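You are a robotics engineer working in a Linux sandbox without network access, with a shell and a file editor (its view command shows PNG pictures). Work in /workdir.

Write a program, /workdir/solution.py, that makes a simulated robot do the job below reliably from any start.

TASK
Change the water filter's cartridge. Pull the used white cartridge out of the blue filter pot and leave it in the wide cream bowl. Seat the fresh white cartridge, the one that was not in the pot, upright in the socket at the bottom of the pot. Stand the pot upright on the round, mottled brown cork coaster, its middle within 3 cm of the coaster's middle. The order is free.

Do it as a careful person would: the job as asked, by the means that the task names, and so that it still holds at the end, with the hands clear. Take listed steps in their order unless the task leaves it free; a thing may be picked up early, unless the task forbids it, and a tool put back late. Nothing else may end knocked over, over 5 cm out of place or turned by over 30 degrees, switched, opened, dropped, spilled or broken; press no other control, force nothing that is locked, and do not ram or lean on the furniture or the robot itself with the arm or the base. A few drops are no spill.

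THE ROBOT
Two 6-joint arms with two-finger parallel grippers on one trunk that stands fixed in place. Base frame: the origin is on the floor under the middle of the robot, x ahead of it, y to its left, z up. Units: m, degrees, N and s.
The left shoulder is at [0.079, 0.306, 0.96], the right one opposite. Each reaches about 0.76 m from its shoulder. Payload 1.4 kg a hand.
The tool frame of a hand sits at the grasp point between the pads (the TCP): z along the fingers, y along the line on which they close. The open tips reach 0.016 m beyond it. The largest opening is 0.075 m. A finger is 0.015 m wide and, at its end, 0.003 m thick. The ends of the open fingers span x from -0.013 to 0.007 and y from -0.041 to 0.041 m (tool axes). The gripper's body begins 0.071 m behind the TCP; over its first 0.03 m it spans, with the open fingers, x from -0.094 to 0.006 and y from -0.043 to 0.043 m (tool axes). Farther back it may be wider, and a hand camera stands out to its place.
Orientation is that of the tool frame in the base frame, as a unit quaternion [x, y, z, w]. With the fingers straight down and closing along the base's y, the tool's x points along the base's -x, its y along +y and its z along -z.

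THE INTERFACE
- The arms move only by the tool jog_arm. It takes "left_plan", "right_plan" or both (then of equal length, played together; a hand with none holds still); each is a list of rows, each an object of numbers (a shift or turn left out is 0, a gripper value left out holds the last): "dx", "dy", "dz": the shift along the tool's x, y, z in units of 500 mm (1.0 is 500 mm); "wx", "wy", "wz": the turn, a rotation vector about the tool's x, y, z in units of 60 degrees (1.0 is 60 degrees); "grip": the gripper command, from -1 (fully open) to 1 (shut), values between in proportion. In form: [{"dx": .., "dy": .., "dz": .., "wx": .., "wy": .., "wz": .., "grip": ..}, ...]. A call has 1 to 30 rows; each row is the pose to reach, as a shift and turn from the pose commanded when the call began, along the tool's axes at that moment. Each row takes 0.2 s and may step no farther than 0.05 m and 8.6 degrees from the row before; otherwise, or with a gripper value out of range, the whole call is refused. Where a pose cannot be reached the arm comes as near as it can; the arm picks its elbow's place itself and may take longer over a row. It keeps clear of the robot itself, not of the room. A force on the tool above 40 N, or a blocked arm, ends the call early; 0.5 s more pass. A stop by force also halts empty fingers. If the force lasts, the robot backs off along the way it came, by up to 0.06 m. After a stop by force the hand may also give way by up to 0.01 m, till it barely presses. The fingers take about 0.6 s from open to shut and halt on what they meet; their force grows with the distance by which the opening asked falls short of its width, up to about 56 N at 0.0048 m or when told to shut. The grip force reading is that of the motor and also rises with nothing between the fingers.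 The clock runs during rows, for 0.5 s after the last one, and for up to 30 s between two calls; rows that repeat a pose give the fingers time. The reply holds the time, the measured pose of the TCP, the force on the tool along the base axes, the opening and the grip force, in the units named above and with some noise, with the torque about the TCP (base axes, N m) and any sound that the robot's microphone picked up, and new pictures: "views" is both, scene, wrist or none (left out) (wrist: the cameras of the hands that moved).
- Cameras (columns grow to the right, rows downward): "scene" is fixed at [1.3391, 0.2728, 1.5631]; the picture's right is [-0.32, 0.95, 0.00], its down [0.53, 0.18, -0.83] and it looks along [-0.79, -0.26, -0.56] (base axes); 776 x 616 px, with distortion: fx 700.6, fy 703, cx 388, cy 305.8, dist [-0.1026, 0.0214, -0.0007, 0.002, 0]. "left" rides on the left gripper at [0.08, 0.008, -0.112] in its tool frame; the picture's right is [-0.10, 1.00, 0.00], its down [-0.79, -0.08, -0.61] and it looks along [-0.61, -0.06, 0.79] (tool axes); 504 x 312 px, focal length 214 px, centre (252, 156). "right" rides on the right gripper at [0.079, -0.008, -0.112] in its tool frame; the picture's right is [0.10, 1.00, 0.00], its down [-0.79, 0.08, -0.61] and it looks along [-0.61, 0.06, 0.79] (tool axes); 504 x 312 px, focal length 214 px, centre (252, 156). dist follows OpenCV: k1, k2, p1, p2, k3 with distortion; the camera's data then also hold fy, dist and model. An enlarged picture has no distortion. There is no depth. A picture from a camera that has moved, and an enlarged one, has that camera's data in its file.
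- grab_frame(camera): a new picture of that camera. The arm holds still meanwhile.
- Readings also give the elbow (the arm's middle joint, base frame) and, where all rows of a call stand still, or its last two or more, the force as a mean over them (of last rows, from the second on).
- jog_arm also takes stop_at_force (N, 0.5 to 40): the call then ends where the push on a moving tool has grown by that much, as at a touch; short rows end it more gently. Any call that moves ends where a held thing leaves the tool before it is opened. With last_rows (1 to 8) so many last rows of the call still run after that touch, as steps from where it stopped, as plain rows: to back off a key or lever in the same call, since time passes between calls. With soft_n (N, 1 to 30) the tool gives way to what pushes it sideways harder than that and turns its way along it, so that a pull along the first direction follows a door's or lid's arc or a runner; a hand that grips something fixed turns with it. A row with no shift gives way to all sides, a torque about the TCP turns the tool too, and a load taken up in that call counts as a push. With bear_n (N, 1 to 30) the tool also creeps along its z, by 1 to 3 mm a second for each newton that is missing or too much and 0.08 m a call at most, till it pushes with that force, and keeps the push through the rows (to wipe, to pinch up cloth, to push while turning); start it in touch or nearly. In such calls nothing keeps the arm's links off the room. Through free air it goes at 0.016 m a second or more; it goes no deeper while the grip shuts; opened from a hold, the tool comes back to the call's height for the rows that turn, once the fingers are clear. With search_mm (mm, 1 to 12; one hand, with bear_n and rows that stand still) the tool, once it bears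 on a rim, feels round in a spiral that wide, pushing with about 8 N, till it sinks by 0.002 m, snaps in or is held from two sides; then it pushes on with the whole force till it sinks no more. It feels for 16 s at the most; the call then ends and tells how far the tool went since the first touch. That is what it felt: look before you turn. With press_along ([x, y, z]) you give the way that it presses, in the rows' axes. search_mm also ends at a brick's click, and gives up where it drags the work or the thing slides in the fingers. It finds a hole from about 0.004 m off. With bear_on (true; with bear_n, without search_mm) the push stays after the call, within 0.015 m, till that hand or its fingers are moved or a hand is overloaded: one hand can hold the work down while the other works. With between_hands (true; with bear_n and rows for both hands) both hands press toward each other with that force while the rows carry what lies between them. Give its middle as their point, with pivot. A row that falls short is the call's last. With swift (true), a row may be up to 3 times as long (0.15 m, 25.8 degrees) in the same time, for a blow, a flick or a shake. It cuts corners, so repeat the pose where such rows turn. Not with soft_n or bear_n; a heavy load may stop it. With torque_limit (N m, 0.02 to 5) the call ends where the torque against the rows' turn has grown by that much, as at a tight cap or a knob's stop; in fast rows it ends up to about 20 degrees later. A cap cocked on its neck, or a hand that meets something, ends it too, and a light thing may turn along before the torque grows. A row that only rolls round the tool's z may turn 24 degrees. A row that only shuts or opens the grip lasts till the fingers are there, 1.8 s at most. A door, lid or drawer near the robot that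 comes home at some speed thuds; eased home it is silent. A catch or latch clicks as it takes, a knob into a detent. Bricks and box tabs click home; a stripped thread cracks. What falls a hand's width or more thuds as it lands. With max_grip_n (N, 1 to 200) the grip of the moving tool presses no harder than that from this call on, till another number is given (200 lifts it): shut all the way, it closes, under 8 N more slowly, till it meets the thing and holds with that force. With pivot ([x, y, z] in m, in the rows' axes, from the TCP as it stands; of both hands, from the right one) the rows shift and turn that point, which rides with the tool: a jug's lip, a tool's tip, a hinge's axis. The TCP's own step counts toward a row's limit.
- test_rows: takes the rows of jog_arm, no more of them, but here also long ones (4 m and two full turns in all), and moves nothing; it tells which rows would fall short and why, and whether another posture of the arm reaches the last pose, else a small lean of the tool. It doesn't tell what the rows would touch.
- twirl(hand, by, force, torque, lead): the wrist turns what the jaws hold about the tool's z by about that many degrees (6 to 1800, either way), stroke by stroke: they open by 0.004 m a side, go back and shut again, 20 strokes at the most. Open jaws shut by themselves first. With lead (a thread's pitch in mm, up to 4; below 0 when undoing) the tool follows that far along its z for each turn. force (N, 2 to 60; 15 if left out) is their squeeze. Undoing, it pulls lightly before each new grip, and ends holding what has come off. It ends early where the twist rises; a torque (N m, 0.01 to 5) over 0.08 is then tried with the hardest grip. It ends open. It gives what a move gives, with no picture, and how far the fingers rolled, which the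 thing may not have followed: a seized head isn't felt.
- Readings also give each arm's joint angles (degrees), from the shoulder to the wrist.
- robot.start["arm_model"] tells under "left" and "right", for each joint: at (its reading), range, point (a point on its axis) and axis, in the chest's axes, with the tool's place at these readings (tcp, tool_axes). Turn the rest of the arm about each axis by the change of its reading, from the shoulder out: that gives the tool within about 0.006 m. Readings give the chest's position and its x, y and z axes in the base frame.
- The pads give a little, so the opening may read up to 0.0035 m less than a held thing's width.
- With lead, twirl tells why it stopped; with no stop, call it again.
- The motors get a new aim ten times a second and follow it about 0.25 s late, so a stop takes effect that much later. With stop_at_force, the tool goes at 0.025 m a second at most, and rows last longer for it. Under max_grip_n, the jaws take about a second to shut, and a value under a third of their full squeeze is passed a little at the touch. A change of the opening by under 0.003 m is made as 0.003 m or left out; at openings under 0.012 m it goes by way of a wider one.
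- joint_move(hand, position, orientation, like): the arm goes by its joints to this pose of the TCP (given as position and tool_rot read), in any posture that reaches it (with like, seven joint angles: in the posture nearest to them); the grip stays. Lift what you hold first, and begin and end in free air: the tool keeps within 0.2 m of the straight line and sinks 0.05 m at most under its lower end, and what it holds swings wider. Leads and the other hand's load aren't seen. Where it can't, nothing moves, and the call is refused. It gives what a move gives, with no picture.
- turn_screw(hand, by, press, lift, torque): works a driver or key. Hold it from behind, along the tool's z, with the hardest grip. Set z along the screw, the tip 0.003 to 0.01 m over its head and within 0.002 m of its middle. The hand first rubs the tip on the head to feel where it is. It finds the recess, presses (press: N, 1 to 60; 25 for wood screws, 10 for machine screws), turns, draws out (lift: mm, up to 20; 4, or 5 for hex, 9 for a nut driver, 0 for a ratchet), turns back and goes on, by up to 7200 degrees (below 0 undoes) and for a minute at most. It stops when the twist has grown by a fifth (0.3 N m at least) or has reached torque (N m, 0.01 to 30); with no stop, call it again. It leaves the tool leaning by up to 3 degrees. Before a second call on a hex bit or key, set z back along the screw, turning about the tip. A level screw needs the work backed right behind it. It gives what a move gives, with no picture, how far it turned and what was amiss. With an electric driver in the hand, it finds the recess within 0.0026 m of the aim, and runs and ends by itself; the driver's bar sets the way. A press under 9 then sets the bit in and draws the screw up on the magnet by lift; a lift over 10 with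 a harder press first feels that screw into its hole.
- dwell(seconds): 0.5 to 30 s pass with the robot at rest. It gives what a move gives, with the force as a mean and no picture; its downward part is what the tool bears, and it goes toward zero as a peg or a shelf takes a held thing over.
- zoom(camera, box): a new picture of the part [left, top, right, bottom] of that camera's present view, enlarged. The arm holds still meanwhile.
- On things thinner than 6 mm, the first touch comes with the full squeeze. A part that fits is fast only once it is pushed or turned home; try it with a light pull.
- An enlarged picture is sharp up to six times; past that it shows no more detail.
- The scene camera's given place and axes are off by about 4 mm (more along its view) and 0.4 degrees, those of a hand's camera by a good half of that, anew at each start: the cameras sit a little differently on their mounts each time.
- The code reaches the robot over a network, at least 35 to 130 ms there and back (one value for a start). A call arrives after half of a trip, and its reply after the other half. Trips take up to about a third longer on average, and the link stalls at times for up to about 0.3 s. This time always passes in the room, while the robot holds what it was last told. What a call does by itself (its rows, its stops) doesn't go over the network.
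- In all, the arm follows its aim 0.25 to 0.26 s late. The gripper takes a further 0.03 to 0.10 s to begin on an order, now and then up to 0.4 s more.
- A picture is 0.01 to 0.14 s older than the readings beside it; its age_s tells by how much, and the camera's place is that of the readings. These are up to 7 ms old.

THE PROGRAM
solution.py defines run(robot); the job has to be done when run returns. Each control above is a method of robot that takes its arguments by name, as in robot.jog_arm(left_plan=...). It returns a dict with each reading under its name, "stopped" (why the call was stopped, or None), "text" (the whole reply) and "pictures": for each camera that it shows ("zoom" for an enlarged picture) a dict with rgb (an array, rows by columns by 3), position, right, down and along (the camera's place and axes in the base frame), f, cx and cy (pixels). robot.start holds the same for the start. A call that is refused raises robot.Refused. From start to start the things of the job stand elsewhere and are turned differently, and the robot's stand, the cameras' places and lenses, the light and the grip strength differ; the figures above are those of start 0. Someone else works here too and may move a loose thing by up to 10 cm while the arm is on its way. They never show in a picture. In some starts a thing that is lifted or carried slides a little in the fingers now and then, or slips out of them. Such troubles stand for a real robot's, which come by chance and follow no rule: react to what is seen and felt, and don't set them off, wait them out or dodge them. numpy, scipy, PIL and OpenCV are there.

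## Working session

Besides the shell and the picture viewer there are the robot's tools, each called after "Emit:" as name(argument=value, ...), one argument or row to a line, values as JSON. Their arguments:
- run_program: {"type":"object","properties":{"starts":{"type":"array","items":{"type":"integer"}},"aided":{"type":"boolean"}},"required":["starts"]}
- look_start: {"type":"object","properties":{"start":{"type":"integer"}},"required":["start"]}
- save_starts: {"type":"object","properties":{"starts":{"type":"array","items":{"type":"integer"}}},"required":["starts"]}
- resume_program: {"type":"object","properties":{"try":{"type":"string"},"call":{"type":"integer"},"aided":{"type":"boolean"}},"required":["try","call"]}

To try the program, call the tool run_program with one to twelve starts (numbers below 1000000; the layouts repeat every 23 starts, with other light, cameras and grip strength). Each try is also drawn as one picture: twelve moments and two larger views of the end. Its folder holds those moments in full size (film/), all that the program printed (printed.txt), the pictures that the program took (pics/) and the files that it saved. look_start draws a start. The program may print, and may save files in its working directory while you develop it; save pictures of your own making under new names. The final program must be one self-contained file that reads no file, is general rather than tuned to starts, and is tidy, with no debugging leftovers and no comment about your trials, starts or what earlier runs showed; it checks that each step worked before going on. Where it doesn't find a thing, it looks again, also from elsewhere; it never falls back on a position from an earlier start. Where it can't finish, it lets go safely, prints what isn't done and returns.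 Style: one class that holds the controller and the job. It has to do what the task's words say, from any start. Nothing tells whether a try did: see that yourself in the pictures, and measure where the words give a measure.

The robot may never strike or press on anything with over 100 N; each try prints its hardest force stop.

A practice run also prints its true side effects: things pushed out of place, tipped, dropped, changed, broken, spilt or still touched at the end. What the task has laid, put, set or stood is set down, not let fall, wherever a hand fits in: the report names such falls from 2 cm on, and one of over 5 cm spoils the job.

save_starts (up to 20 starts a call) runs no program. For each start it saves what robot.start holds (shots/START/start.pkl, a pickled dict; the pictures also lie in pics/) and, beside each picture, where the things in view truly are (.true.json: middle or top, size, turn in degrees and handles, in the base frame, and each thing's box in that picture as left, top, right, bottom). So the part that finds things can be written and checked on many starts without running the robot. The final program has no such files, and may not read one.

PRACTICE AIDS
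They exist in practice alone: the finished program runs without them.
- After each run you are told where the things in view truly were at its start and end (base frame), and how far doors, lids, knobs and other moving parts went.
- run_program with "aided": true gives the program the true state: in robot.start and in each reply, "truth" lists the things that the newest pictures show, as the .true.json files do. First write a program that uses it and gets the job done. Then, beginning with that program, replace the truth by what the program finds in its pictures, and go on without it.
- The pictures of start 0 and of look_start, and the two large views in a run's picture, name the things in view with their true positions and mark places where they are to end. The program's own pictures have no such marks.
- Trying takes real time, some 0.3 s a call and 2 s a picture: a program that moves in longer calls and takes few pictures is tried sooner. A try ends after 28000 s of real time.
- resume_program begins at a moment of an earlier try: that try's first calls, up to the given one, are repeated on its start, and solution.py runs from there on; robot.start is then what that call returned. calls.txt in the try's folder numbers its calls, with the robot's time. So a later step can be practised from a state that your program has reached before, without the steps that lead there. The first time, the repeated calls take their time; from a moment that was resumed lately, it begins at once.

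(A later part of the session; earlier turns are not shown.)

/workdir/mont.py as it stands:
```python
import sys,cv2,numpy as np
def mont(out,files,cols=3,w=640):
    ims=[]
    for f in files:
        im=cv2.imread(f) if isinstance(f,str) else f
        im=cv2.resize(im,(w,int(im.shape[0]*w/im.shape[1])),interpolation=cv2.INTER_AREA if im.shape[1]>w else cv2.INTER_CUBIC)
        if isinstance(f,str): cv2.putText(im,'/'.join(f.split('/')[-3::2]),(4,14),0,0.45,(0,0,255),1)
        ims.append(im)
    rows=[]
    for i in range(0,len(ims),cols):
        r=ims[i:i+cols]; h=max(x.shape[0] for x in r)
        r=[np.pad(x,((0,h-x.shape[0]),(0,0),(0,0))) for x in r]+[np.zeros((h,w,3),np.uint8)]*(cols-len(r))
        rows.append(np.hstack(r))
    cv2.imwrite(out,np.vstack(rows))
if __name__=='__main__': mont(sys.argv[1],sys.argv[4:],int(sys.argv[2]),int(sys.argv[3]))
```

```bash
cd /workdir; cat src/ee_look.py src/f_plan.py
```

```text
    # ------------------------------------------------------------ looking

    def picture(self, camera, thing=None, margin=0.03):
        """A new view in the base frame, enlarged round a thing if one is given, with the arms masked."""
        if camera == "scene":
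            whole = Record(**{**vars(self.scene), "eye": self.scene.eye + self.scene_shift})
        else:
            position, axes = self.pose(camera)
            lens = self.lenses[camera]
            whole = Record(**{**vars(lens), "eye": position + axes @ lens.eye, "axes": lens.axes @ axes.T})
        box = np.zeros(4)
        if thing is not None:
            pixels = project(whole, surface_points(thing))
            border = margin * pixels_per_metre(whole, middle(thing))
            box = np.clip([pixels.min(0) - border, pixels.max(0) + border], 0, whole.size).ravel()
        extent = box[2:] - box[:2]
        if extent.min() > 16 and (extent / whole.size).max() < 0.75:
            view = make_view(self.robot.zoom(camera=camera, box=[int(b) for b in box])["pictures"]["zoom"])
        else:
            view = make_view(self.robot.grab_frame(camera=camera)["pictures"][camera])
        if camera == "scene":
            view.eye = view.eye + self.scene_shift
            for hand in HANDS:
                paint_mask(view, *arm_balls(self.arms[hand], *self.pose(hand), self.width(hand)))
        else:
            read, frame = self.read_pose(camera)
            view.eye, view.axes = position + axes @ frame.T @ (view.eye - read), view.axes @ frame @ axes.T
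            balls = hand_balls(self.arms[camera], self.width(camera))[:19]
            paint_mask(view, position + balls[:, :3] @ axes.T, balls[:, 3])
        return view

    def look_pose(self, hand, thing, near):
        """A pose, like the one given, from which the hand's camera looks down on a thing's top."""
        position, axes = near
        forward = unit(axes[:, 2] * [1, 1, 0] + 0.1 * heading(azimuth_of(self.arms[hand], position)))
        back, up, dip = grid(np.arange(0.0, 0.19, 0.03), np.arange(0.03, 0.16, 0.02), np.arange(-40, 21, 10))
        poses = (position - np.outer(back, forward) + np.outer(up, UP),
                 turn(np.outer(np.radians(dip), np.cross(forward, UP))) @ axes)
        lens = self.lenses[hand]
        points = surface_points(thing)
        top = points[points[:, 2] > points[:, 2].max() - 0.07]
        framed = in_picture(lens, project(lens, (top - poses[0][:, None]) @ poses[1]), 12).mean(1)
        sight = poses[0] + poses[1] @ lens.eye - [*middle(thing)[:2], points[:, 2].max()]
        elevation = np.degrees(np.arcsin(unit(sight)[:, 2]))
        costs = (self.pose_cost(hand, poses, self.others(), self.width(hand) + 0.02, self.load(hand))
                 + 3 * (back + up) + np.abs(dip) / 80 + 4 * (1 - framed) + np.maximum(22 - elevation, 0) / 10)
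        k = np.argmin(costs + self.variety(len(costs)))
        if costs[k] >= UNFIT:
            raise RuntimeError(f"the {hand} hand cannot get a look")
        return poses[0][k], poses[1][k]

    def sight(self, hand, name, span, lean=3.0):
        """Measure a resting thing with a hand's camera, and by it how the hand droops. Returns the view."""
        guess = self.things[name]
        view = self.picture(hand, guess, span + 0.01)
        seen = fit(view, guess, self.in_view(name), span, (span, span, 0.008), lean if upright(guess) else 10.0)
        position, _ = self.pose(hand)
        fix = turn_onto(seen.axis, rested(seen, guess).axis)
        thing = body(seen.shape, position + fix @ (seen.foot - position), fix @ seen.axis)
        drop = thing.foot[2] - guess.foot[2]
        if seen.support < 0.5 or seen.count < 45 or angle_between(seen.axis, thing.axis) > 10 or abs(drop) > 0.03:
            raise RuntimeError(f"{TITLES[name]} is not where it was seen")
        droop = self.droop[hand]
        droop.twist = droop.twist + rotvec(fix) @ stance(azimuth_of(self.arms[hand], position))
        droop.drop += drop
        view.eye, view.axes = position + fix @ (view.eye - position) - drop * UP, view.axes @ fix.T
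        self.place(name, rested(thing, guess))
        return view

    def sight_content(self, view, name):
        """Measure a cartridge that is in the pot."""
        seen = fit(view, self.things[name], self.in_view(name), 0.008, (0.004, 0.004, 0.004), 2.0)
        if seen.support < 0.6 or seen.count < 25:
            self.lose(name)
            raise RuntimeError(f"{TITLES[name]} is not in the pot as expected")
        self.place(name, seen)

    def sight_load(self, hand):
        """Measure how the held thing sits in the fingers."""
        guess = self.carried()
        seen = fit(self.picture(hand, guess, 0.02), guess, self.in_view(self.held.name), 0.012, (0.008,) * 3, 8.0)
        if seen.support > 0.55 and seen.count > 45:
            self.held.load = in_tool_frame(seen, *self.pose(hand))

    def align_scene(self, name):
        """Shift the scene camera's frame so that it sees a thing where a hand's camera has just seen it."""
        thing = self.things[name]
        seen = fit(self.picture("scene", thing, 0.04), thing, self.in_view(name), 0.03, (0.02, 0.02, 0.001), 0.5)
        if seen.support > 0.5 and seen.count > 70:
            offset = (thing.foot - seen.foot) * [1, 1, 0]
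            self.scene_shift += offset
            for other in self.others(name):
                other.foot += offset

    def confirm(self, camera, name, guess, span=0.012):
        """Fit a resting thing closely in an enlarged picture. Returns how well that went (0 to 1) and its pose."""
        exact = camera == "scene"
        lean = 15.0 if not upright(guess) else 1.0 if exact else 3.0
        seen = fit(self.picture(camera, guess, span + 0.015), guess, self.in_view(name), span,
                   (0.02, 0.02, 0.001 if exact else 0.006), lean)
        return seen.support * (seen.count > 22), rested(seen, guess)

    def candidates(self, name, view):
        """Places in a view where a thing may be, the likeliest first."""
        shape = SHAPES[name]
        known = [thing for thing in self.in_view(name, "used", "fresh") if thing.shape is not BOWL]
        tone = counter_tone(view, known) if known and shape is not POT else None
        masked = Record(**{**vars(view), "mask": view.mask.copy()})
        paint_mask(masked, things=[thing for thing in self.in_view(name) if thing.shape in (POT, CARTRIDGE)
                                   and shape is not POT])
        found = search(masked, shape, tone, keep=4)
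        if shape is CARTRIDGE and name in self.astray:
            area = middle(self.astray[name])[:2, None] + [-0.35, 0.35]
            for azimuth in range(0, 360, 15):
                model = lying(np.zeros(3), azimuth)
                found += search(masked, shape, tone, model.axis, model.foot[2], area, keep=1)
        if shape is CARTRIDGE:
            found = [(score, guess) for score, guess in found
                     if all(gap(other, middle(guess)) > 0.01 for other in self.others(name, "coaster", "bowl"))]
        return [guess for score, guess in sorted(found, key=lambda entry: -entry[0])[:5] if score > 0.12]

    def locate(self, name, camera="scene"):
        """Find a thing where it was, or else anywhere in a camera's view. Returns whether it was found."""
        known = self.things.get(name)
        best = (0.0, None) if known is None else self.confirm(camera, name, known)
        if best[0] < 0.7:
            for guess in self.candidates(name, self.picture(camera)):
                best = max(best, self.confirm(camera, name, guess), key=lambda entry: entry[0])
                if best[0] > 0.85 or (best[0] > 0.6 and guess.shape is not CARTRIDGE):
                    break
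        if best[0] > 0.6:
            self.place(name, best[1])
        return best[0] > 0.6

    def survey(self):
        """Bring what is known up to date with the scene camera. Returns the names of the things not found."""
        missing = []
        for name in ("pot", "bowl", "coaster", "fresh", "used"):
            if name == "used" and "pot" in self.things and name not in self.things and name not in self.astray:
                self.things[name] = body(CARTRIDGE, self.things["pot"].foot + SOCKET_FLOOR * UP)
            if name in self.contents("pot") + self.contents("bowl") or (self.held and self.held.name == name):
                continue
            if not self.locate(name) and not (name == "coaster" and self.on_coaster()):
                missing.append(name)
            elif upright(self.things[name]):
                thing = self.things[name]
                self.ground += list((thing.foot + circle(thing.shape.outer[1][0], 0.0))[:, :2])
        return missing

    # ------------------------------------------------------------ planning

    def cartridge_grips(self, hand, thing, height):
        """Tool poses that take a cartridge at a height above its foot, and how much they are disliked."""
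        if upright(thing):
            swing, tilt, askew, short = grid(np.arange(-45, 46, 15), np.arange(0, 91, 5), np.arange(-36, 37, 12),
                                             [0, 0.004, 0.008])
        else:
            swing, tilt, askew, short = grid(np.arange(-90, 91, 15), np.arange(0, 81, 5), [0, -15, 15, 180], [0])
        azimuth = azimuth_of(self.arms[hand], middle(thing)) + swing
        along = thing.axis @ tool_axes(azimuth, tilt)
        axes = tool_axes(azimuth, tilt, np.degrees(np.arctan(along[:, 1] / (along[:, 0] + 1e-9))) + askew)
        position = thing.foot + height * thing.axis - short[:, None] * axes[:, :, 2]
        cost = np.abs(swing) / 150 + np.abs(tilt - 45) / 150 + np.abs(askew) % 180 / 24 + short / 0.012
        return position, axes, cost + UNFIT * (height == KNOB) * (along[:, 2] > 0.15)

    def rim_grips(self, hand, thing):
        """Tool poses that take the pot by its rim, with the fingers along the wall, and how much they are disliked."""
        swing, tilt, side = grid(np.arange(-45, 46, 15), np.arange(25, 76, 5), [-1, 1])
        azimuth = azimuth_of(self.arms[hand], thing.foot) + swing + 7 * side
        depth = np.interp(tilt, [45, 75], [0.013, 0.004])
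        position = (thing.foot + np.outer(POT.height - depth, UP) + 0.066 * side[:, None] * heading(azimuth + 90)
                    + np.interp(tilt, [45, 75], [0.0, 0.010])[:, None] * heading(azimuth))
        cost = np.abs(swing) / 150 + np.abs(tilt - 45) / 150 + (np.maximum(tilt - 45, 0) / 25) ** 2
        return position, tool_axes(azimuth, tilt), cost

    def plan_pick(self, name, purpose, hands=HANDS):
        """The hand and grip with which a thing is best taken; purpose(hand, name, load) plans what follows."""
        thing, things = self.things[name], self.others(name, "coaster")
        heights = [None] if thing.shape is POT else [KNOB] if upright(thing) else [KNOB, WAIST]
        best = Record(cost=UNFIT)
        for hand, height in itertools.product(hands, heights):
            positions, axes, costs = self.cartridge_grips(hand, thing, height) if height else self.rim_grips(hand, thing)
            opening = FULL_OPENING if height == WAIST else GRIP_OPENING
            costs += self.pose_cost(hand, (positions, axes), things, opening, hollow=True) + self.variety(len(costs))
            positions, axes, costs = (part[costs < best.cost] for part in (positions, axes, costs))
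            costs += self.pose_cost(hand, (positions - STANDOFF * axes[:, :, 2], axes), things, opening, hollow=True) / 2
            onward = {}
            for k in np.argsort(costs):
                if costs[k] >= best.cost:
                    break
                load = as_gripped(thing, positions[k], axes[k])
                key = (*np.round(load.axis * 15), np.round(load.foot[1] * 20))
                if key not in onward:
                    onward[key] = purpose(hand, name, load).cost
                    if self.seated(name):
                        onward[key] += self.plan_socket(hand, name, load).cost
                if costs[k] + onward[key] < best.cost:
                    best = Record(cost=costs[k] + onward[key], hand=hand, pose=(positions[k], axes[k]), opening=opening)
        return best

    def best_release(self, hand, name, load, feet, frames, cost):
        """Of the given places and stances for a load, the one where the hand best comes, lets go and leaves."""
        position, axes = tool_for(load, feet, frames)
        things, opening = self.others(name, "coaster"), opening_for(load)
        cost = cost + self.pose_cost(hand, (position, axes), things, opening)
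        cost += self.reach_cost(hand, (position + 0.025 * UP, axes)) / 2
        ok = cost < UNFIT
        cost[ok] += self.pose_cost(hand, (position[ok] - STANDOFF * axes[ok, :, 2], axes[ok]), things, opening) / 2
        k = np.argmin(cost)
        return Record(cost=cost[k], foot=feet[k], frame=frames[k])

    def plan_put(self, hand, name, load, target):
        """The best way to stand or lay a load as a target is."""
        if not upright(target):
            frames = stance(foot_azimuth(target), LYING, np.arange(0, 360, 15))
            return self.best_release(hand, name, load, np.tile(target.foot, (len(frames), 1)), frames, 0.0)
        swing, lean = grid(np.arange(-45, 46, 15), [0] if load.shape is POT else np.arange(-15, 16, 5))
        feet = target.foot + np.outer(load.shape.outer[1][0] * np.abs(np.sin(np.radians(lean))), UP)
        frames = stance(azimuth_of(self.arms[hand], target.foot) + swing, lean)
        return self.best_release(hand, name, load, feet, frames, np.abs(swing) / 150 + (lean / 14) ** 2)

    def putting(self, target):
        return lambda hand, name, load: self.plan_put(hand, name, load, target)

    def plan_socket(self, hand, name, load):
        """The best way to lower a cartridge upright into the pot."""
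        foot = self.things["pot"].foot
        swing = np.arange(-45, 46, 15)
        azimuth = azimuth_of(self.arms[hand], foot) + swing
        frames = stance(azimuth)
        cost = np.abs(swing) / 150 + self.reach_cost(hand, tool_for(load, foot + 0.085 * UP, frames))
        cost += self.pose_cost(hand, tool_for(load, foot + SOCKET_FLOOR * UP, frames),
                               self.others("used", "fresh", "coaster"), opening_for(load), hollow=True)
        leans = np.arange(0, 21, 5)
        entry = np.array([self.reach_cost(hand, tool_for(load, foot + OVER_POT * UP, stance(azimuth, lean))) + lean / 25
                          for lean in leans])
        k = np.argmin(cost + entry.min(0))
        return Record(cost=cost[k] + entry[:, k].min(), frame=frames[k],
                      entry=stance(azimuth[k], leans[np.argmin(entry[:, k])]))

    def plan_bowl(self, hand, name, load):
        """The best way to set a cartridge down in the bowl, so that it falls or tips as little as can be."""
        bowl = self.things["bowl"]
        toward = azimuth_of(self.arms[hand], bowl.foot)
        angles = np.hstack([grid([-20, 0, 20], [-12, 0, 6, 12, 18, 24, 32, 50, 70], [0]),
                            grid(np.arange(0, 360, 45), [LYING], np.arange(0, 360, 30))])
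        ahead, aside, k = grid(np.arange(-0.09, 0.01, 0.015), [-0.04, 0.0, 0.04], np.arange(angles.shape[1]))
        swing, lean, spin = angles[:, k]
        frames = stance(toward + swing, lean, spin)
        feet = bowl.foot + np.outer(ahead, heading(toward)) + np.outer(aside, heading(toward + 90))
        feet -= (lean == LYING)[:, None] * frames[:, :, 2] * CARTRIDGE.height / 2
        points = feet[:, None] + surface_points(body(CARTRIDGE, np.zeros(3))) @ np.swapaxes(frames, 1, 2)
        radius, height = cylindrical(bowl, points)
        feet += np.outer((np.interp(radius, BOWL.inner[1][1:], BOWL.inner[0][1:]) - height).max(1), UP)
        fall = feet[:, 2] + frames[:, 2, 2] * CARTRIDGE.height / 2 - CARTRIDGE.radius - bowl.foot[2] - BOWL.inner[0][0]
        off_centre = np.hypot(ahead, aside)
        stays = (np.abs(lean) < 20) & (off_centre < 0.07)
        cost = (off_centre / 0.1) ** 2 + np.where(stays, (lean / 20) ** 2 + np.abs(swing) / 150, 0.6 + fall / 0.02)
        return self.best_release(hand, name, load, feet, frames, cost)

    def cost_with(self, name, thing, plan):
        """The cost of a plan if a thing were elsewhere."""
        actual = self.things
        self.things = {key: body(other.shape, other.foot, other.axis) for key, other in actual.items()}
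        self.place(name, thing)
        cost = plan().cost
        self.things = actual
        return cost

    def free_spots(self, name):
        """Points with room for a thing on the part of the counter that things have stood on, handiest first."""
        x, y = grid(np.arange(0.25, 0.9, 0.04), np.arange(-0.7, 0.7, 0.04))
        spots = np.stack([x, y, 0 * x + COUNTER_Z], -1)
        hull = cv2.convexHull(np.array(self.ground, np.float32))
        depth = np.array([cv2.pointPolygonTest(hull, tuple(spot[:2]), True) for spot in spots])
        room = np.min([np.linalg.norm((spots - middle(thing))[:, :2], axis=1) - thing.shape.radius
                       for thing in self.others(name)], axis=0) - SHAPES[name].radius
        good = (depth > SHAPES[name].outer[1][0]) & (room > 0.03)
        far = np.min([np.linalg.norm((spots - arm.base)[:, :2], axis=1) for arm in self.arms.values()], axis=0)
        return spots[good][np.argsort((far - np.minimum(room, 0.1))[good])]

    def plan_relay(self, name, purpose, bound):
        """Where to stand or lay a thing in order to take it anew, if that costs less than bound; else None."""
        thing, spots = self.things[name], self.free_spots(name)
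        options = [(0.4, body(thing.shape, spot), purpose) for spot in spots[:24]
                   if not upright(thing) or flat_distance(spot, thing.foot) > 0.03]
        if not upright(thing):
            options += [(1.6, lying(spot, azimuth), self.putting(body(CARTRIDGE, spot)))
                        for spot in spots[:12:4] for azimuth in range(0, 360, 45)]
        best = None
        for cost, target, onward in options:
            if cost < bound:
                cost += self.cost_with(name, target, lambda: self.plan_pick(name, onward))
            if cost < bound:
                cost += self.plan_pick(name, self.putting(target)).cost
            if cost < bound:
                bound, best = cost, target
        return best
```

```bash
cd /workdir; cat src/g_job.py debug.py lg.sh dev.py
```

```text
    # ------------------------------------------------------------ handling

    def pick(self, name, purpose):
        """Take hold of a thing, measuring it with the hand's camera on the way. Returns the hand."""
        plan = self.plan_pick(name, purpose)
        mark = "pot" if name in self.contents("pot") else name
        for _ in range(3):
            if plan.cost >= UNFIT:
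                raise RuntimeError(f"{TITLES[name]} is out of reach")
            hand, before = plan.hand, middle(self.things[mark])
            self.set_opening(hand, plan.opening)
            self.travel(hand, self.look_pose(hand, self.things[mark], plan.pose))
            view = self.sight(hand, mark, 0.04)
            if mark != name:
                self.sight_content(view, name)
            plan = self.plan_pick(name, purpose, [hand])
            if plan.cost < UNFIT and flat_distance(before, middle(self.things[mark])) < 0.03:
                break
        else:
            raise RuntimeError(f"{TITLES[name]} does not stay where it is seen")
        if mark == "pot" and not self.scene_shift.any():
            self.align_scene(mark)
        thing, (position, axes) = self.things[name], plan.pose
        grip = (position - thing.foot) @ thing.axis
        offset = position - thing.foot - grip * thing.axis
        self.set_opening(hand, plan.opening)
        self.travel(hand, (position - (0.06 if name == "pot" else STANDOFF) * axes[:, 2], axes), 0.02)
        self.sight(hand, mark, 0.015, 1.0)
        thing = self.things[name]
        position = thing.foot + grip * thing.axis + offset
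        self.line(hand, (position - 0.018 * axes[:, 2], axes), 0.01, 0.005)
        self.line(hand, (position, axes), 0.006, 0.003, 5)
        load = as_gripped(thing, *self.pose(hand))
        self.set_opening(hand, 0.0)
        width = self.width(hand)
        least, most = (0.002, 0.018) if name == "pot" else (0.009, 0.024) if grip > 0.06 else (0.035, 0.06)
        if not least < width < most:
            self.back_off(hand, plan.opening)
            raise RuntimeError(f"the fingers shut to {width:.3f} m, not on {TITLES[name]}")
        self.held = Record(hand=hand, name=name, load=load, width=width)
        return hand

    def lift(self, hand):
        """Raise the load off the counter, or out of the pot, and see how it hangs."""
        name = self.held.name
        if flat_distance(middle(self.carried()), self.things["pot"].foot) < POT.radius and name != "pot":
            plan, foot = self.plan_socket(hand, name, self.held.load), self.things["pot"].foot
            self.shift(hand, 0.035 * UP, 0.008)
            self.line(hand, tool_for(self.held.load, foot + 0.085 * UP, plan.frame), within=0.008)
            self.line(hand, tool_for(self.held.load, foot + OVER_POT * UP, plan.entry), within=0.008)
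        else:
            position, axes = self.pose(hand)
            inward = -heading(azimuth_of(self.arms[hand], position))
            ways = position + CARRY * UP + np.outer([0.0, 0.01, 0.02], inward)
            k = np.argmin(self.reach_cost(hand, (ways, np.array([axes] * 3))) + [0, 0.1, 0.2])
            self.line(hand, (ways[k], axes), 0.008, 0.008)
        self.sight_load(hand)

    def lower(self, hand, goal, start=0.015, within=0.005, beyond=0.01):
        """Lower the load from start above a pose till it rests. Returns how far above the pose that is."""
        self.line(hand, (goal[0] + start * UP, goal[1]), 0.008, within, 5)
        heights = []
        for _ in range(25):
            position, axes = self.pose(hand)
            heights.append(position[2] - goal[0][2])
            pressing = self.aims[hand][0][2] < self.read_pose(hand)[0][2] - 0.002
            if heights[-1] < -beyond or (pressing and len(heights) > 2 and heights[-3] - heights[-1] < 0.003):
                break
            self.follow(hand, straight((position, axes), (np.r_[goal[0][:2], position[2] - 0.005], goal[1])), 0.005)
        return heights[-1]

    def back_off(self, hand, opening):
        """Open the fingers and draw them back along themselves."""
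        self.set_opening(hand, opening)
        self.shift(hand, -0.055 * self.pose(hand)[1][:, 2])

    def release(self, hand):
        """Let go of the load where it rests."""
        self.follow(hand, straight(self.pose(hand), self.pose(hand)), 0.005, relax=True)
        held, thing, self.held = self.held, self.carried(), None
        self.place(held.name, thing)
        self.back_off(hand, opening_for(held.load))

    def carry_to(self, hand, target):
        """Carry the load, low, to just above where it is to stand or lie."""
        plan = self.plan_put(hand, self.held.name, self.held.load, target)
        if plan.cost >= UNFIT:
            raise RuntimeError(f"{TITLES[self.held.name]} cannot be put there as it is held")
        self.travel(hand, tool_for(self.held.load, plan.foot + CARRY * UP, plan.frame), 0.018)
        self.sight_load(hand)

    def put(self, hand, target):
        """Stand or lay the load as a target is."""
        name = self.held.name
        self.carry_to(hand, target)
        plan = self.plan_put(hand, name, self.held.load, target)
        if self.lower(hand, tool_for(self.held.load, plan.foot, plan.frame)) > 0.012:
            raise RuntimeError(f"something is in the way of {TITLES[name]}")
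        self.release(hand)
        self.place(name, rested(self.things[name], target))

    def relay(self, name, purpose):
        """Put a thing at a handier spot if it is awkward to take it straight to its end. Returns whether."""
        direct = self.plan_pick(name, purpose).cost
        target = self.plan_relay(name, purpose, direct) if direct > 1.4 else None
        if target is None:
            return False
        hand = self.pick(name, self.putting(target))
        self.lift(hand)
        self.put(hand, target)
        return True

    def insert(self, hand, plan):
        """Lower the held cartridge into the socket; where it meets the socket's rim, try again close beside."""
        def above(height, offset=(0.0, 0.0, 0.0)):
            return tool_for(self.held.load, self.things["pot"].foot + height * UP + plan.frame @ offset, plan.frame)

        self.travel(hand, tool_for(self.held.load, self.things["pot"].foot + OVER_POT * UP, plan.entry), 0.02)
        for height, span, lean in ((0.085, 0.015, 2.0), (0.06, 0.008, 0.4)):
            self.line(hand, above(height), 0.01, 0.004)
            self.sight(hand, "pot", span, lean)
        offsets = [np.zeros(3), *(0.004 * heading([0, 180, 60, 240, 120, 300])), *circle(0.008, 0.0, 8)]
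        for offset in offsets:
            if self.lower(hand, above(SOCKET_FLOOR, offset), SOCKET_TOP - SOCKET_FLOOR + 0.01, 0.002) < 0.008:
                return
            self.shift(hand, 0.015 * UP, 0.008)
        raise RuntimeError("the cartridge does not go into the socket")

    # ------------------------------------------------------------ the job

    def pot_target(self):
        return body(POT, self.things["coaster"].foot + COASTER.height * UP)

    def move_pot(self):
        if self.relay("pot", self.putting(self.pot_target())):
            return
        hand = self.pick("pot", self.putting(self.pot_target()))
        self.lift(hand)
        self.locate("coaster")
        self.put(hand, self.pot_target())

    def discard_used(self):
        if self.plan_pick("used", self.plan_bowl).cost > UNFIT / 4 and self.relay("used", self.plan_bowl):
            return
        hand = self.pick("used", self.plan_bowl)
        self.lift(hand)
        self.locate("bowl")
        plan = self.plan_bowl(hand, "used", self.held.load)
        if plan.cost >= UNFIT:
            raise RuntimeError("the bowl is out of reach")
        self.travel(hand, tool_for(self.held.load, plan.foot + 0.03 * UP, plan.frame), 0.025)
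        self.lower(hand, tool_for(self.held.load, plan.foot, plan.frame), beyond=0.02)
        self.release(hand)

    def seat_fresh(self):
        if self.relay("fresh", self.plan_socket):
            return
        hand = self.pick("fresh", self.plan_socket)
        self.lift(hand)
        plan = self.plan_socket(hand, "fresh", self.held.load)
        near = tool_for(self.held.load, self.things["pot"].foot + 0.09 * UP, plan.frame)
        self.travel(hand, self.look_pose(hand, self.things["pot"], near), 0.025)
        self.sight(hand, "pot", 0.04)
        self.sight_load(hand)
        self.insert(hand, self.plan_socket(hand, "fresh", self.held.load))
        inside_pose = self.pose(hand)
        self.release(hand)
        self.travel(hand, self.look_pose(hand, self.things["pot"], inside_pose))
        self.sight_content(self.sight(hand, "pot", 0.015), "fresh")

    def next_step(self):
        """The step that is due, or None when all is done."""
        if not self.on_coaster():
            if "used" in self.contents("pot"):
                later = self.cost_with("pot", self.pot_target(), lambda: self.plan_pick("used", self.plan_bowl))
                if self.plan_pick("used", self.plan_bowl).cost + 1 < later:
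                    return self.discard_used
            return self.move_pot
        if "used" not in self.contents("bowl"):
            return self.discard_used
        if not self.seated("fresh"):
            return self.seat_fresh
        return None

    def recover(self):
        """After a trouble: put down what is held, and draw the hands back from what they touch."""
        if self.held:
            hand, name = self.held.hand, self.held.name
            self.lift(hand)
            self.survey()
            targets = [body(SHAPES[name], spot) for spot in self.free_spots(name)[:12]]
            self.put(hand, min(targets, key=lambda target: self.plan_put(hand, name, self.held.load, target).cost))
        for hand in HANDS:
            if self.clearance(hand, self.pose(hand), self.others(), self.width(hand)) < 0.01:
                self.back_off(hand, max(GRIP_OPENING, self.width(hand)))

    def run(self):
        self.survey()
        self.raise_hands()
        for _ in range(14):
            try:
                self.recover()
                for hand in HANDS:
                    self.park(hand)
                missing = self.survey()
                if missing:
                    for hand in HANDS:
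                        self.park(hand, elsewhere=True)
                    missing = self.survey()
                if missing:
                    print("missing", missing)
                    return
                step = self.next_step()
                if step is None:
                    print("Done.")
                    return
                step()
            except (RuntimeError, self.robot.Refused) as trouble:
                print("Trouble:", trouble)
                self.troubles += 1


def run(robot):
    CartridgeChange(robot).run()


# ================= development wrapper (not part of the final program)
import time as _time, traceback as _tb, pickle as _pickle
_file = open('log.txt', 'w')
_state = Record(truth={}, n=0, me=None, depth=0)
np.set_printoptions(precision=4, suppress=True, linewidth=200)


def _note_truth(reply):
    for t in reply.get("truth") or []:
        if isinstance(t, dict) and "centre" in t:
            if "drawer" not in t["name"]:
                key = t["name"] + "'" * sum(u["name"] == t["name"] for u in reply["truth"][:reply["truth"].index(t)])
                _state.truth[key] = t


class _Robot:
    def __init__(self, robot):
        self._r = robot
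        self.start = robot.start
        self.Refused = robot.Refused
        self.calls = 0
        _note_truth(robot.start)

    def __getattr__(self, name):
        f = getattr(self._r, name)
        def call(**k):
            self.calls += 1
            r = f(**k)
            _note_truth(r)
            _calls.append((name, k, {a: b for a, b in r.items() if a not in ("pictures", "text")}))
            if name in ("jog_arm", "dwell"):
                hs = [h for h in HANDS if h + "_plan" in k] or list(HANDS)
                extra = [x for x in r if "reach" in x or "sound" in x or "heard" in x]
                for h in hs:
                    _log(f"#{self.calls} {name} {h} n={len(k.get(h + '_plan', []))} t={r.get('t')} p={r[h + '_position']} F={r[h + '_contact_force']} w={r[h + '_width']} g={r[h + '_grip_force']}",
                         r["stopped"] or "", *[f"{x}: {r[x]}" for x in extra])
            return r
        return call


def _log(*a):
    _file.write("  " * _state.depth + " ".join(str(x) for x in a) + "\n"); _file.flush()


def _fmt(a):
    if isinstance(a, Record) and hasattr(a, "foot") and hasattr(a, "axis"):
        return f"<{a.foot} {a.axis}>"
    if isinstance(a, Record) and hasattr(a, "rgb"):
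        return "view"
    if isinstance(a, Record):
        return "{" + ", ".join(f"{k}={_fmt(v)}" for k, v in vars(a).items()) + "}"
    if isinstance(a, tuple) and len(a) == 2 and getattr(a[1], "shape", None) == (3, 3):
        return f"({a[0]} z={a[1][:, 2]})"
    if callable(a):
        return getattr(a, "__name__", "f")
    if isinstance(a, float):
        return f"{a:.4f}"
    return str(a)


_fit = fit
def fit(view, guess, others=(), *a, **k):
    seen = _fit(view, guess, others, *a, **k)
    _state.n += 1
    name = [n for n, s in SHAPES.items() if s is guess.shape][0]
    _log(f"fit[{_state.n}] {name} d={(seen.foot - guess.foot) * 1000} lean={angle_between(seen.axis, guess.axis):.1f} sup={seen.support:.2f} n={seen.count}")
    im = np.ascontiguousarray(view.rgb[:, :, ::-1].astype(np.uint8))
    for t, col in ((guess, (0, 255, 255)), (seen, (0, 0, 255))):
        P = outline(view, t, others, 64)[0]
        for u in project(view, P):
            cv2.circle(im, tuple(int(x) for x in u * 16), 16, col, -1, cv2.LINE_AA, 4)
    cv2.putText(im, f"{_state.n} {name} {seen.support:.2f} {seen.count}", (5, 20), 0, 0.6, (0, 255, 0), 2)
    cv2.imwrite(f"fit_{_state.n:03d}.jpg", im)
    if DUMP:
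        _pickle.dump((Record(**{**vars(view), "slopes": {}, "rgb": view.rgb.astype(np.uint8), "mask": view.mask.astype(np.uint8)}), name, vars(guess), [vars(o) for o in others], a, k), open(f"fit_{_state.n:03d}.pkl", "wb"))
    return seen


def _wrap(name):
    f = getattr(CartridgeChange, name)
    def g(self, *a, **k):
        _state.me = self
        _log(f"> {name}", *map(_fmt, a))
        _state.depth += 1
        t0 = _time.process_time()
        try:
            r = f(self, *a, **k)
        except Exception as e:
            _state.depth -= 1
            _log(f"! {name}: {e!r}")
            raise
        _state.depth -= 1
        more = ""
        if name == "sight":
            d = self.droop[a[0]]
            more = f"drop={d.drop * 1000:.1f} twist={np.degrees(d.twist)} thing={_fmt(self.things[a[1]])}"
        if name in ("sight_load", "pick") and self.held:
            l = self.held.load
            more = f"load={_fmt(l)} knob={(l.foot + KNOB * l.axis) * 1000} world={_fmt(moved(l, *self.pose(self.held.hand)))}"
        if r is not None or more:
            _log(f"< {name}", _fmt(r), more, f"cpu={_time.process_time() - t0:.1f}")
        if name in ("survey",):
            for n, t in self.things.items():
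                _log("   known", n, _fmt(t))
        if name in ("survey", "sight", "sight_load") and _state.truth:
            for n, t in _state.truth.items():
                if name == "survey" or t != _seen.get(n):
                    _log("   truth", n, t["centre"], t.get("foot_top_z"), {k: v for k, v in t.items() if k in ("lean", "tilt", "up", "axis")})
                _seen[n] = t
        return r
    setattr(CartridgeChange, name, g)


_seen = {}
_calls = []
DUMP = True
for _n in _LOGGED:
    if hasattr(CartridgeChange, _n):
        _wrap(_n)


def run(robot):
    try:
        CartridgeChange(_Robot(robot)).run()
    except Exception:
        print(_tb.format_exc()[-600:]); _log(_tb.format_exc())
    _pickle.dump(({a: b for a, b in robot.start.items() if a != "text"}, _calls), open("calls.pkl", "wb"))
#!/bin/bash
# lg.sh run pattern before after
grep -v "^ *truth\|known\|> locate\|< locate\|> park\|> sight\|> relay\|< relay" runs/$1/log.txt | sed 's/^ *//; s/jog_arm //; s/cpu=.*//; s/  */ /g' | grep -m${5:-1} -B$3 -A$4 -- "$2" | cut -c1-200
import pickle,json,glob,copy
_src=''.join(open(_f).read() for _f in sorted(glob.glob('src/*.py')))
open('tmp/built.py','w').write(_src)
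exec(compile(_src,'tmp/built.py','exec'))
from mont import mont
def draw(view,things,others=(),scale=1,txt=''):
    im=cv2.resize(view.rgb[:,:,::-1].astype(np.uint8),None,fx=scale,fy=scale,interpolation=cv2.INTER_CUBIC)
    for t in things:
        P,N,C=outline(view,t,[o for o in others if o is not t],96)
        for u in project(view,P): cv2.circle(im,tuple(int(x) for x in ((u+.5)*scale-.5)*16),16,(0,0,255),-1,cv2.LINE_AA,4)
    cv2.putText(im,txt,(5,20),0,0.6,(0,255,0),2)
    return im
def tbody(t):
    sh={'w':POT,'s':BOWL,'c':COASTER,'f':CARTRIDGE}[t['name'][0]]
    return body(sh,[*t['centre'][:2],t['foot_top_z'][0]])

def truth(i):
    T={}
    for t in json.load(open(f'shots/{i}/pics/000_scene.true.json'))['things']:
        if 'centre' not in t or t['name'][0] not in 'wscf': continue
        n={'w':'pot','s':'bowl','c':'coaster','f':'fresh'}[t['name'][0]]
        T['used' if n=='fresh' and t['centre'][2]>0.97 else n]=tbody(t)
    return T
def start(i): return pickle.load(open(f'shots/{i}/start.pkl','rb'))
```

```bash
cd /workdir; ls runs | tail -15; python3 mont.py tmp/m.png 3 520 runs/012_start0/fit_04{3,4}.jpg runs/012_start0/fit_05{0,1}.jpg runs/012_start0/fit_06{0,1}.jpg; ./lg.sh 012_start0 "fit\[44\]" 25 6
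```

```text
011_start1
011_start2
011_start7
012_start0
012_start1
012_start10
012_start13
012_start15
012_start19
012_start22
012_start3
012_start4
012_start5
012_start7
012_start8
#121 right n=3 t=161.7 p=[0.5288, -0.0195, 0.9949] F=[-1.4, -1.2, 0.8] w=0.0168 g=56.1 
#122 right n=3 t=162.9 p=[0.5316, -0.0196, 0.9951] F=[-2.5, -0.2, 1.4] w=0.0168 g=56.4 
#123 right n=3 t=164.0 p=[0.5312, -0.0188, 0.9948] F=[0.1, 0.7, 1.7] w=0.0168 g=55.6 
< lower 0.0001 
> release right
#124 right n=5 t=165.6 p=[0.531, -0.0183, 0.995] F=[-0.9, 0.3, 0.7] w=0.0168 g=56.2 
#125 right n=3 t=166.9 p=[0.531, -0.0185, 0.9951] F=[1.1, 1.1, 0.6] w=0.0398 g=0.1 
#126 right n=8 t=169.1 p=[0.4872, -0.0448, 1.0065] F=[3.0, 1.8, 0.1] w=0.0398 g=0.0 
> recover
> travel right ([ 0.3047 -0.414 1.13 ] z=[ 0.5826 -0.2717 -0.766 ])
#127 right n=18 t=173.3 p=[0.3057, -0.4131, 1.1258] F=[-1.8, 1.1, -2.9] w=0.0398 g=0.0 
> survey
fit[39] pot d=[0.0004 0.041 0.7811] lean=0.0 sup=0.75 n=220
fit[40] bowl d=[-0.2475 -0.1606 -0.1832] lean=0.2 sup=1.00 n=95
fit[41] coaster d=[ 0.0064 -0.0134 -0.0142] lean=0.2 sup=0.97 n=37
fit[42] used d=[-6.7424 -7.3338 -0.2189] lean=0.7 sup=0.95 n=189
< survey [] 
> seat_fresh
> pick fresh plan_socket
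> travel left ([ 0.5009 -0.0074 1.066 ] z=[ 0.58 -0.4045 -0.7071])
#132 left n=21 t=178.9 p=[0.4999, -0.0041, 1.0637] F=[-5.4, 3.9, -3.5] w=0.0404 g=0.1 
fit[43] used d=[ 8.8107 8.6553 -0.9286] lean=0.3 sup=0.95 n=59
< sight view drop=-4.3 twist=[ 1.675 -2.0264 0. ] thing=<[ 0.5347 -0.0165 0.914 ] [0. 0. 1.]> 
> travel left ([ 0.5112 -0.0008 1.0243] z=[ 0.5883 -0.3923 -0.7071]) 0.0200
#134 left n=6 t=180.8 p=[0.5082, -0.0042, 1.0144] F=[4.4, -3.2, 1.6] w=0.0404 g=0.1 
fit[44] used d=[0. 0. 0.] lean=0.0 sup=0.00 n=0
! sight: RuntimeError('the fresh cartridge is not where it was seen')
! pick: RuntimeError('the fresh cartridge is not where it was seen')
! seat_fresh: RuntimeError('the fresh cartridge is not where it was seen')
> recover
#136 left n=8 t=183.0 p=[0.4825, 0.0161, 1.0549] F=[4.5, -4.0, 0.8] w=0.0404 g=0.1 
> travel left ([0.3047 0.4142 1.13 ] z=[ 0.5826 0.2717 -0.766 ])
```

View /workdir/tmp/m.png

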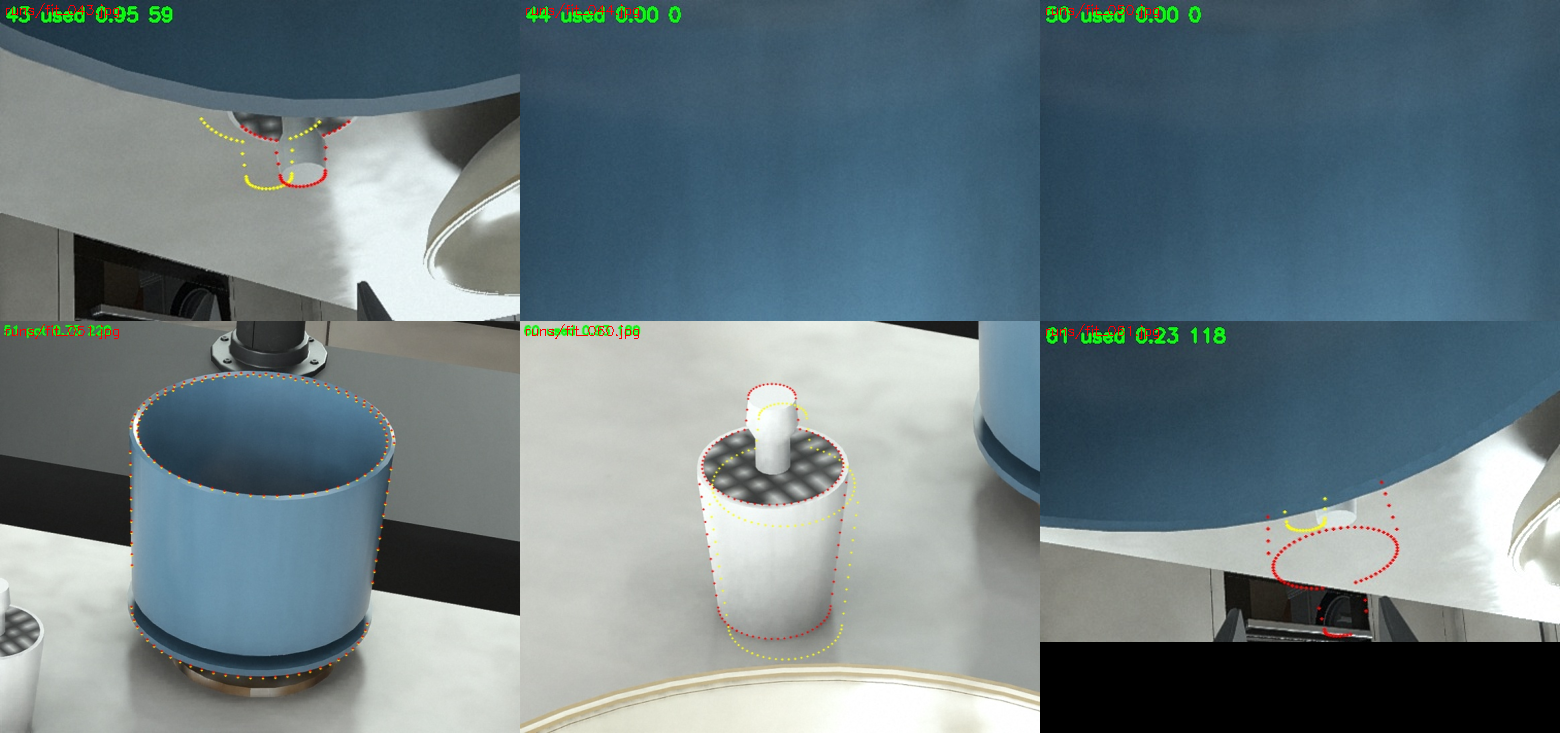

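```bash
cd /workdir; grep -h "out of reach" runs/012_*/log.txt | sed 's/^ *//' | cut -c1-330 | head -20; echo; ./lg.sh 012_start13 "out of reach" 22 22
```

```text
#66 jog_arm left n=18 t=85.2 p=[0.6226, 0.233, 1.1518] F=[-4.5, -0.5, -2.8] w=0.0166 g=57.3  left hand out of reach, approached as far as the arm can: row 5 (row 5: the arm can't take that pose from this posture; short by 0.013 m and 1.0 degrees)
#67 jog_arm left n=17 t=86.0 p=[0.6224, 0.233, 1.1521] F=[-0.4, -0.6, -2.4] w=0.0166 g=57.5  left hand out of reach, approached as far as the arm can: row 1 (row 1: the arm can't take that pose from this posture; short by 0.005 m and 1.0 degrees)
#68 jog_arm left n=17 t=87.1 p=[0.6191, 0.2331, 1.1543] F=[-3.7, -0.2, -1.5] w=0.0166 g=57.3  left hand out of reach, approached as far as the arm can: row 1 (row 1: the arm can't take that pose from this posture; short by 0.005 m and 1.0 degrees)
#69 jog_arm left n=17 t=87.9 p=[0.6187, 0.2329, 1.153] F=[1.9, -1.6, 1.2] w=0.0166 g=56.9  left hand out of reach, approached as far as the arm can: row 1 (row 1: the arm can't take that pose from this posture; short by 0.006 m and 1.0 degrees)
#70 jog_arm left n=30 t=89.0 p=[0.6146, 0.2333, 1.1506] F=[-5.7, 0.4, -4.8] w=0.0166 g=57.1  left hand out of reach, approached as far as the arm can: row 2 (row 2: the arm can't take that pose from this posture; short by 0.003 m and 0.0 degrees)
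#71 jog_arm left n=30 t=90.0 p=[0.6088, 0.2331, 1.1601] F=[-4.5, 1.1, -2.3] w=0.0166 g=57.6  left hand out of reach, approached as far as the arm can: row 2 (row 2: the arm can't take that pose from this posture; short by 0.003 m and 0.0 degrees)
#72 jog_arm left n=30 t=91.0 p=[0.6074, 0.2329, 1.1538] F=[1.6, -0.7, 0.7] w=0.0166 g=57.0  left hand out of reach, approached as far as the arm can: row 2 (row 2: the arm can't take that pose from this posture; short by 0.003 m and 0.0 degrees)
#73 jog_arm left n=2 t=91.9 p=[0.605, 0.2325, 1.1541] F=[-4.6, 0.4, -4.7] w=0.0166 g=57.4  left hand out of reach, approached as far as the arm can: row 1 (row 1: the arm can't take that pose from this posture; short by 0.004 m and 0.0 degrees)
#76 jog_arm left n=30 t=100.5 p=[0.6029, 0.2335, 1.1623] F=[1.0, 0.9, 0.1] w=0.0166 g=56.9  left hand out of reach, approached as far as the arm can: row 1 (row 1: the arm can't take that pose from this posture; short by 0.004 m and 0.0 degrees)
#77 jog_arm left n=4 t=101.8 p=[0.6015, 0.2335, 1.1606] F=[0.1, 0.7, -1.6] w=0.0166 g=57.1  left hand out of reach, approached as far as the arm can: row 3 (row 3: the arm can't take that pose from this posture; short by 0.005 m and 0.0 degrees)
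#78 jog_arm left n=30 t=102.8 p=[0.5989, 0.2333, 1.1597] F=[-1.3, -0.1, -1.4] w=0.0166 g=56.9  left hand out of reach, approached as far as the arm can: row 2 (row 2: the arm can't take that pose from this posture; short by 0.006 m and 0.0 degrees)
#79 jog_arm left n=12 t=103.8 p=[0.5989, 0.2332, 1.1598] F=[-0.2, 0.6, -1.6] w=0.0166 g=57.4  left hand out of reach, approached as far as the arm can: row 2 (row 2: the arm can't take that pose from this posture; short by 0.006 m and 0.0 degrees)
#82 jog_arm left n=5 t=114.5 p=[0.5873, 0.234, 1.1596] F=[6.5, -0.4, 2.2] w=0.0166 g=56.9  left hand out of reach, approached as far as the arm can: row 1 (row 1: the arm can't take that pose from this posture; short by 0.034 m and 4.0 degrees)
! pick: RuntimeError('the fresh cartridge is out of reach')
! relay: RuntimeError('the fresh cartridge is out of reach')
! seat_fresh: RuntimeError('the fresh cartridge is out of reach')
! pick: RuntimeError('the fresh cartridge is out of reach')
! seat_fresh: RuntimeError('the fresh cartridge is out of reach')
! pick: RuntimeError('the fresh cartridge is out of reach')
! seat_fresh: RuntimeError('the fresh cartridge is out of reach')

> travel left ([0.5397 0.2199 1.072 ] z=[ 0.634 -0.1057 -0.766 ])
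#53 left n=14 t=68.2 p=[0.5387, 0.2214, 1.075] F=[-6.7, 1.4, -3.5] w=0.0402 g=0.1 
fit[19] pot d=[ 2.6405 1.889 -2.1637] lean=0.6 sup=0.90 n=162
< sight view drop=-0.6 twist=[-0.7071 0.3598 0. ] thing=<[0.5415 0.2206 0.92 ] [0. 0. 1.]> 
fit[20] used d=[-1.1288 -0.5639 -0.8516] lean=1.8 sup=0.97 n=102
> travel left ([0.515 0.2238 1.0494] z=[ 0.6975 -0.1163 -0.7071]) 0.0200
#55 left n=6 t=70.7 p=[0.5162, 0.2248, 1.0439] F=[2.5, 0.8, 0.3] w=0.0402 g=0.1 
fit[21] pot d=[-0.1753 0.5534 0.3131] lean=0.7 sup=0.72 n=149
< sight view drop=0.1 twist=[-0.8169 -0.3733 0. ] thing=<[0.5428 0.2206 0.92 ] [0. 0. 1.]> 
#57 left n=3 t=72.1 p=[0.5255, 0.2227, 1.0366] F=[-3.5, 1.8, -1.8] w=0.0402 g=0.0 
#58 left n=2 t=73.1 p=[0.5317, 0.2202, 1.0344] F=[-4.7, 1.5, -1.8] w=0.0402 g=0.1 
#59 left n=7 t=75.1 p=[0.5447, 0.2186, 1.0224] F=[-4.4, 0.4, -1.7] w=0.0402 g=0.1 
#60 left n=3 t=76.8 p=[0.5448, 0.2184, 1.0225] F=[-4.1, 1.0, -0.7] w=0.0165 g=56.7 
< pick left load=<[0.0611 0. 0.0565] [-0.7294 0. -0.6841]> knob=[1.2602 0. 0.444 ] world=<[0.5419 0.2196 0.9392] [ 0.0282 -0.0131 0.9995]> 
> lift left
#61 left n=8 t=79.0 p=[0.5461, 0.2182, 1.0538] F=[-4.7, 1.2, -3.8] w=0.0166 g=57.4 
#62 left n=6 t=80.8 p=[0.5445, 0.22, 1.0829] F=[2.1, 0.2, -0.2] w=0.0166 g=56.9 
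#63 left n=8 t=83.1 p=[0.5435, 0.2208, 1.1542] F=[-5.0, 1.5, -5.4] w=0.0166 g=56.4 
fit[22] used d=[-0.0596 0.373 0.7773] lean=1.5 sup=0.99 n=161
< sight_load None load=<[0.0606 0.0004 0.0559] [-0.7147 -0.0168 -0.6993]> knob=[ 1.9713 -1.0155 -1.4086] world=<[0.544 0.2211 1.0717] [-0.0372 -0.0119 0.9992]> 
fit[23] bowl d=[-0.0554 -0.0662 -0.1167] lean=0.5 sup=0.94 n=97
> travel left ([0.7885 0.2602 1.0447] z=[ 0.9745 -0.0662 -0.2142]) 0.0250
#66 left n=18 t=85.2 p=[0.6226, 0.233, 1.1518] F=[-4.5, -0.5, -2.8] w=0.0166 g=57.3 left hand out of reach, approached as far as the arm can: row 5 (row 5: the arm can't take that pose from this postu
#67 left n=17 t=86.0 p=[0.6224, 0.233, 1.1521] F=[-0.4, -0.6, -2.4] w=0.0166 g=57.5 left hand out of reach, approached as far as the arm can: row 1 (row 1: the arm can't take that pose from this postu
#68 left n=17 t=87.1 p=[0.6191, 0.2331, 1.1543] F=[-3.7, -0.2, -1.5] w=0.0166 g=57.3 left hand out of reach, approached as far as the arm can: row 1 (row 1: the arm can't take that pose from this post
#69 left n=17 t=87.9 p=[0.6187, 0.2329, 1.153] F=[1.9, -1.6, 1.2] w=0.0166 g=56.9 left hand out of reach, approached as far as the arm can: row 1 (row 1: the arm can't take that pose from this posture
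> lower left ([0.7885 0.2602 1.0147] z=[ 0.9745 -0.0662 -0.2142])
#70 left n=30 t=89.0 p=[0.6146, 0.2333, 1.1506] F=[-5.7, 0.4, -4.8] w=0.0166 g=57.1 left hand out of reach, approached as far as the arm can: row 2 (row 2: the arm can't take that pose from this postu
#71 left n=30 t=90.0 p=[0.6088, 0.2331, 1.1601] F=[-4.5, 1.1, -2.3] w=0.0166 g=57.6 left hand out of reach, approached as far as the arm can: row 2 (row 2: the arm can't take that pose from this postu
#72 left n=30 t=91.0 p=[0.6074, 0.2329, 1.1538] F=[1.6, -0.7, 0.7] w=0.0166 g=57.0 left hand out of reach, approached as far as the arm can: row 2 (row 2: the arm can't take that pose from this postur
#73 left n=2 t=91.9 p=[0.605, 0.2325, 1.1541] F=[-4.6, 0.4, -4.7] w=0.0166 g=57.4 left hand out of reach, approached as far as the arm can: row 1 (row 1: the arm can't take that pose from this posture
#74 left n=30 t=98.7 p=[0.6063, 0.2339, 1.1593] F=[7.0, -1.5, 5.0] w=0.0166 g=57.0 
#75 left n=2 t=99.7 p=[0.6027, 0.2336, 1.1663] F=[-3.0, 0.1, -3.2] w=0.0166 g=56.9 
#76 left n=30 t=100.5 p=[0.6029, 0.2335, 1.1623] F=[1.0, 0.9, 0.1] w=0.0166 g=56.9 left hand out of reach, approached as far as the arm can: row 1 (row 1: the arm can't take that pose from this postur
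#77 left n=4 t=101.8 p=[0.6015, 0.2335, 1.1606] F=[0.1, 0.7, -1.6] w=0.0166 g=57.1 left hand out of reach, approached as far as the arm can: row 3 (row 3: the arm can't take that pose from this postur
#78 left n=30 t=102.8 p=[0.5989, 0.2333, 1.1597] F=[-1.3, -0.1, -1.4] w=0.0166 g=56.9 left hand out of reach, approached as far as the arm can: row 2 (row 2: the arm can't take that pose from this pos
#79 left n=12 t=103.8 p=[0.5989, 0.2332, 1.1598] F=[-0.2, 0.6, -1.6] w=0.0166 g=57.4 left hand out of reach, approached as far as the arm can: row 2 (row 2: the arm can't take that pose from this post
#80 left n=30 t=110.5 p=[0.6005, 0.2337, 1.1566] F=[2.6, -0.8, 0.8] w=0.0166 g=57.2 
#81 left n=13 t=113.7 p=[0.5979, 0.2342, 1.164] F=[-1.2, 0.9, -1.5] w=0.0166 g=57.3 
< lower 0.1492 
> release left
#82 left n=5 t=114.5 p=[0.5873, 0.234, 1.1596] F=[6.5, -0.4, 2.2] w=0.0166 g=56.9 left hand out of reach, approached as far as the arm can: row 1 (row 1: the arm can't take that pose from this posture
#83 left n=3 t=116.4 p=[0.5878, 0.2347, 1.1515] F=[3.4, -1.0, 3.4] w=0.0396 g=0.0 
#84 left n=8 t=118.6 p=[0.5462, 0.2385, 1.2039] F=[-0.1, 0.7, -1.6] w=0.0396 g=0.0 
> recover
```

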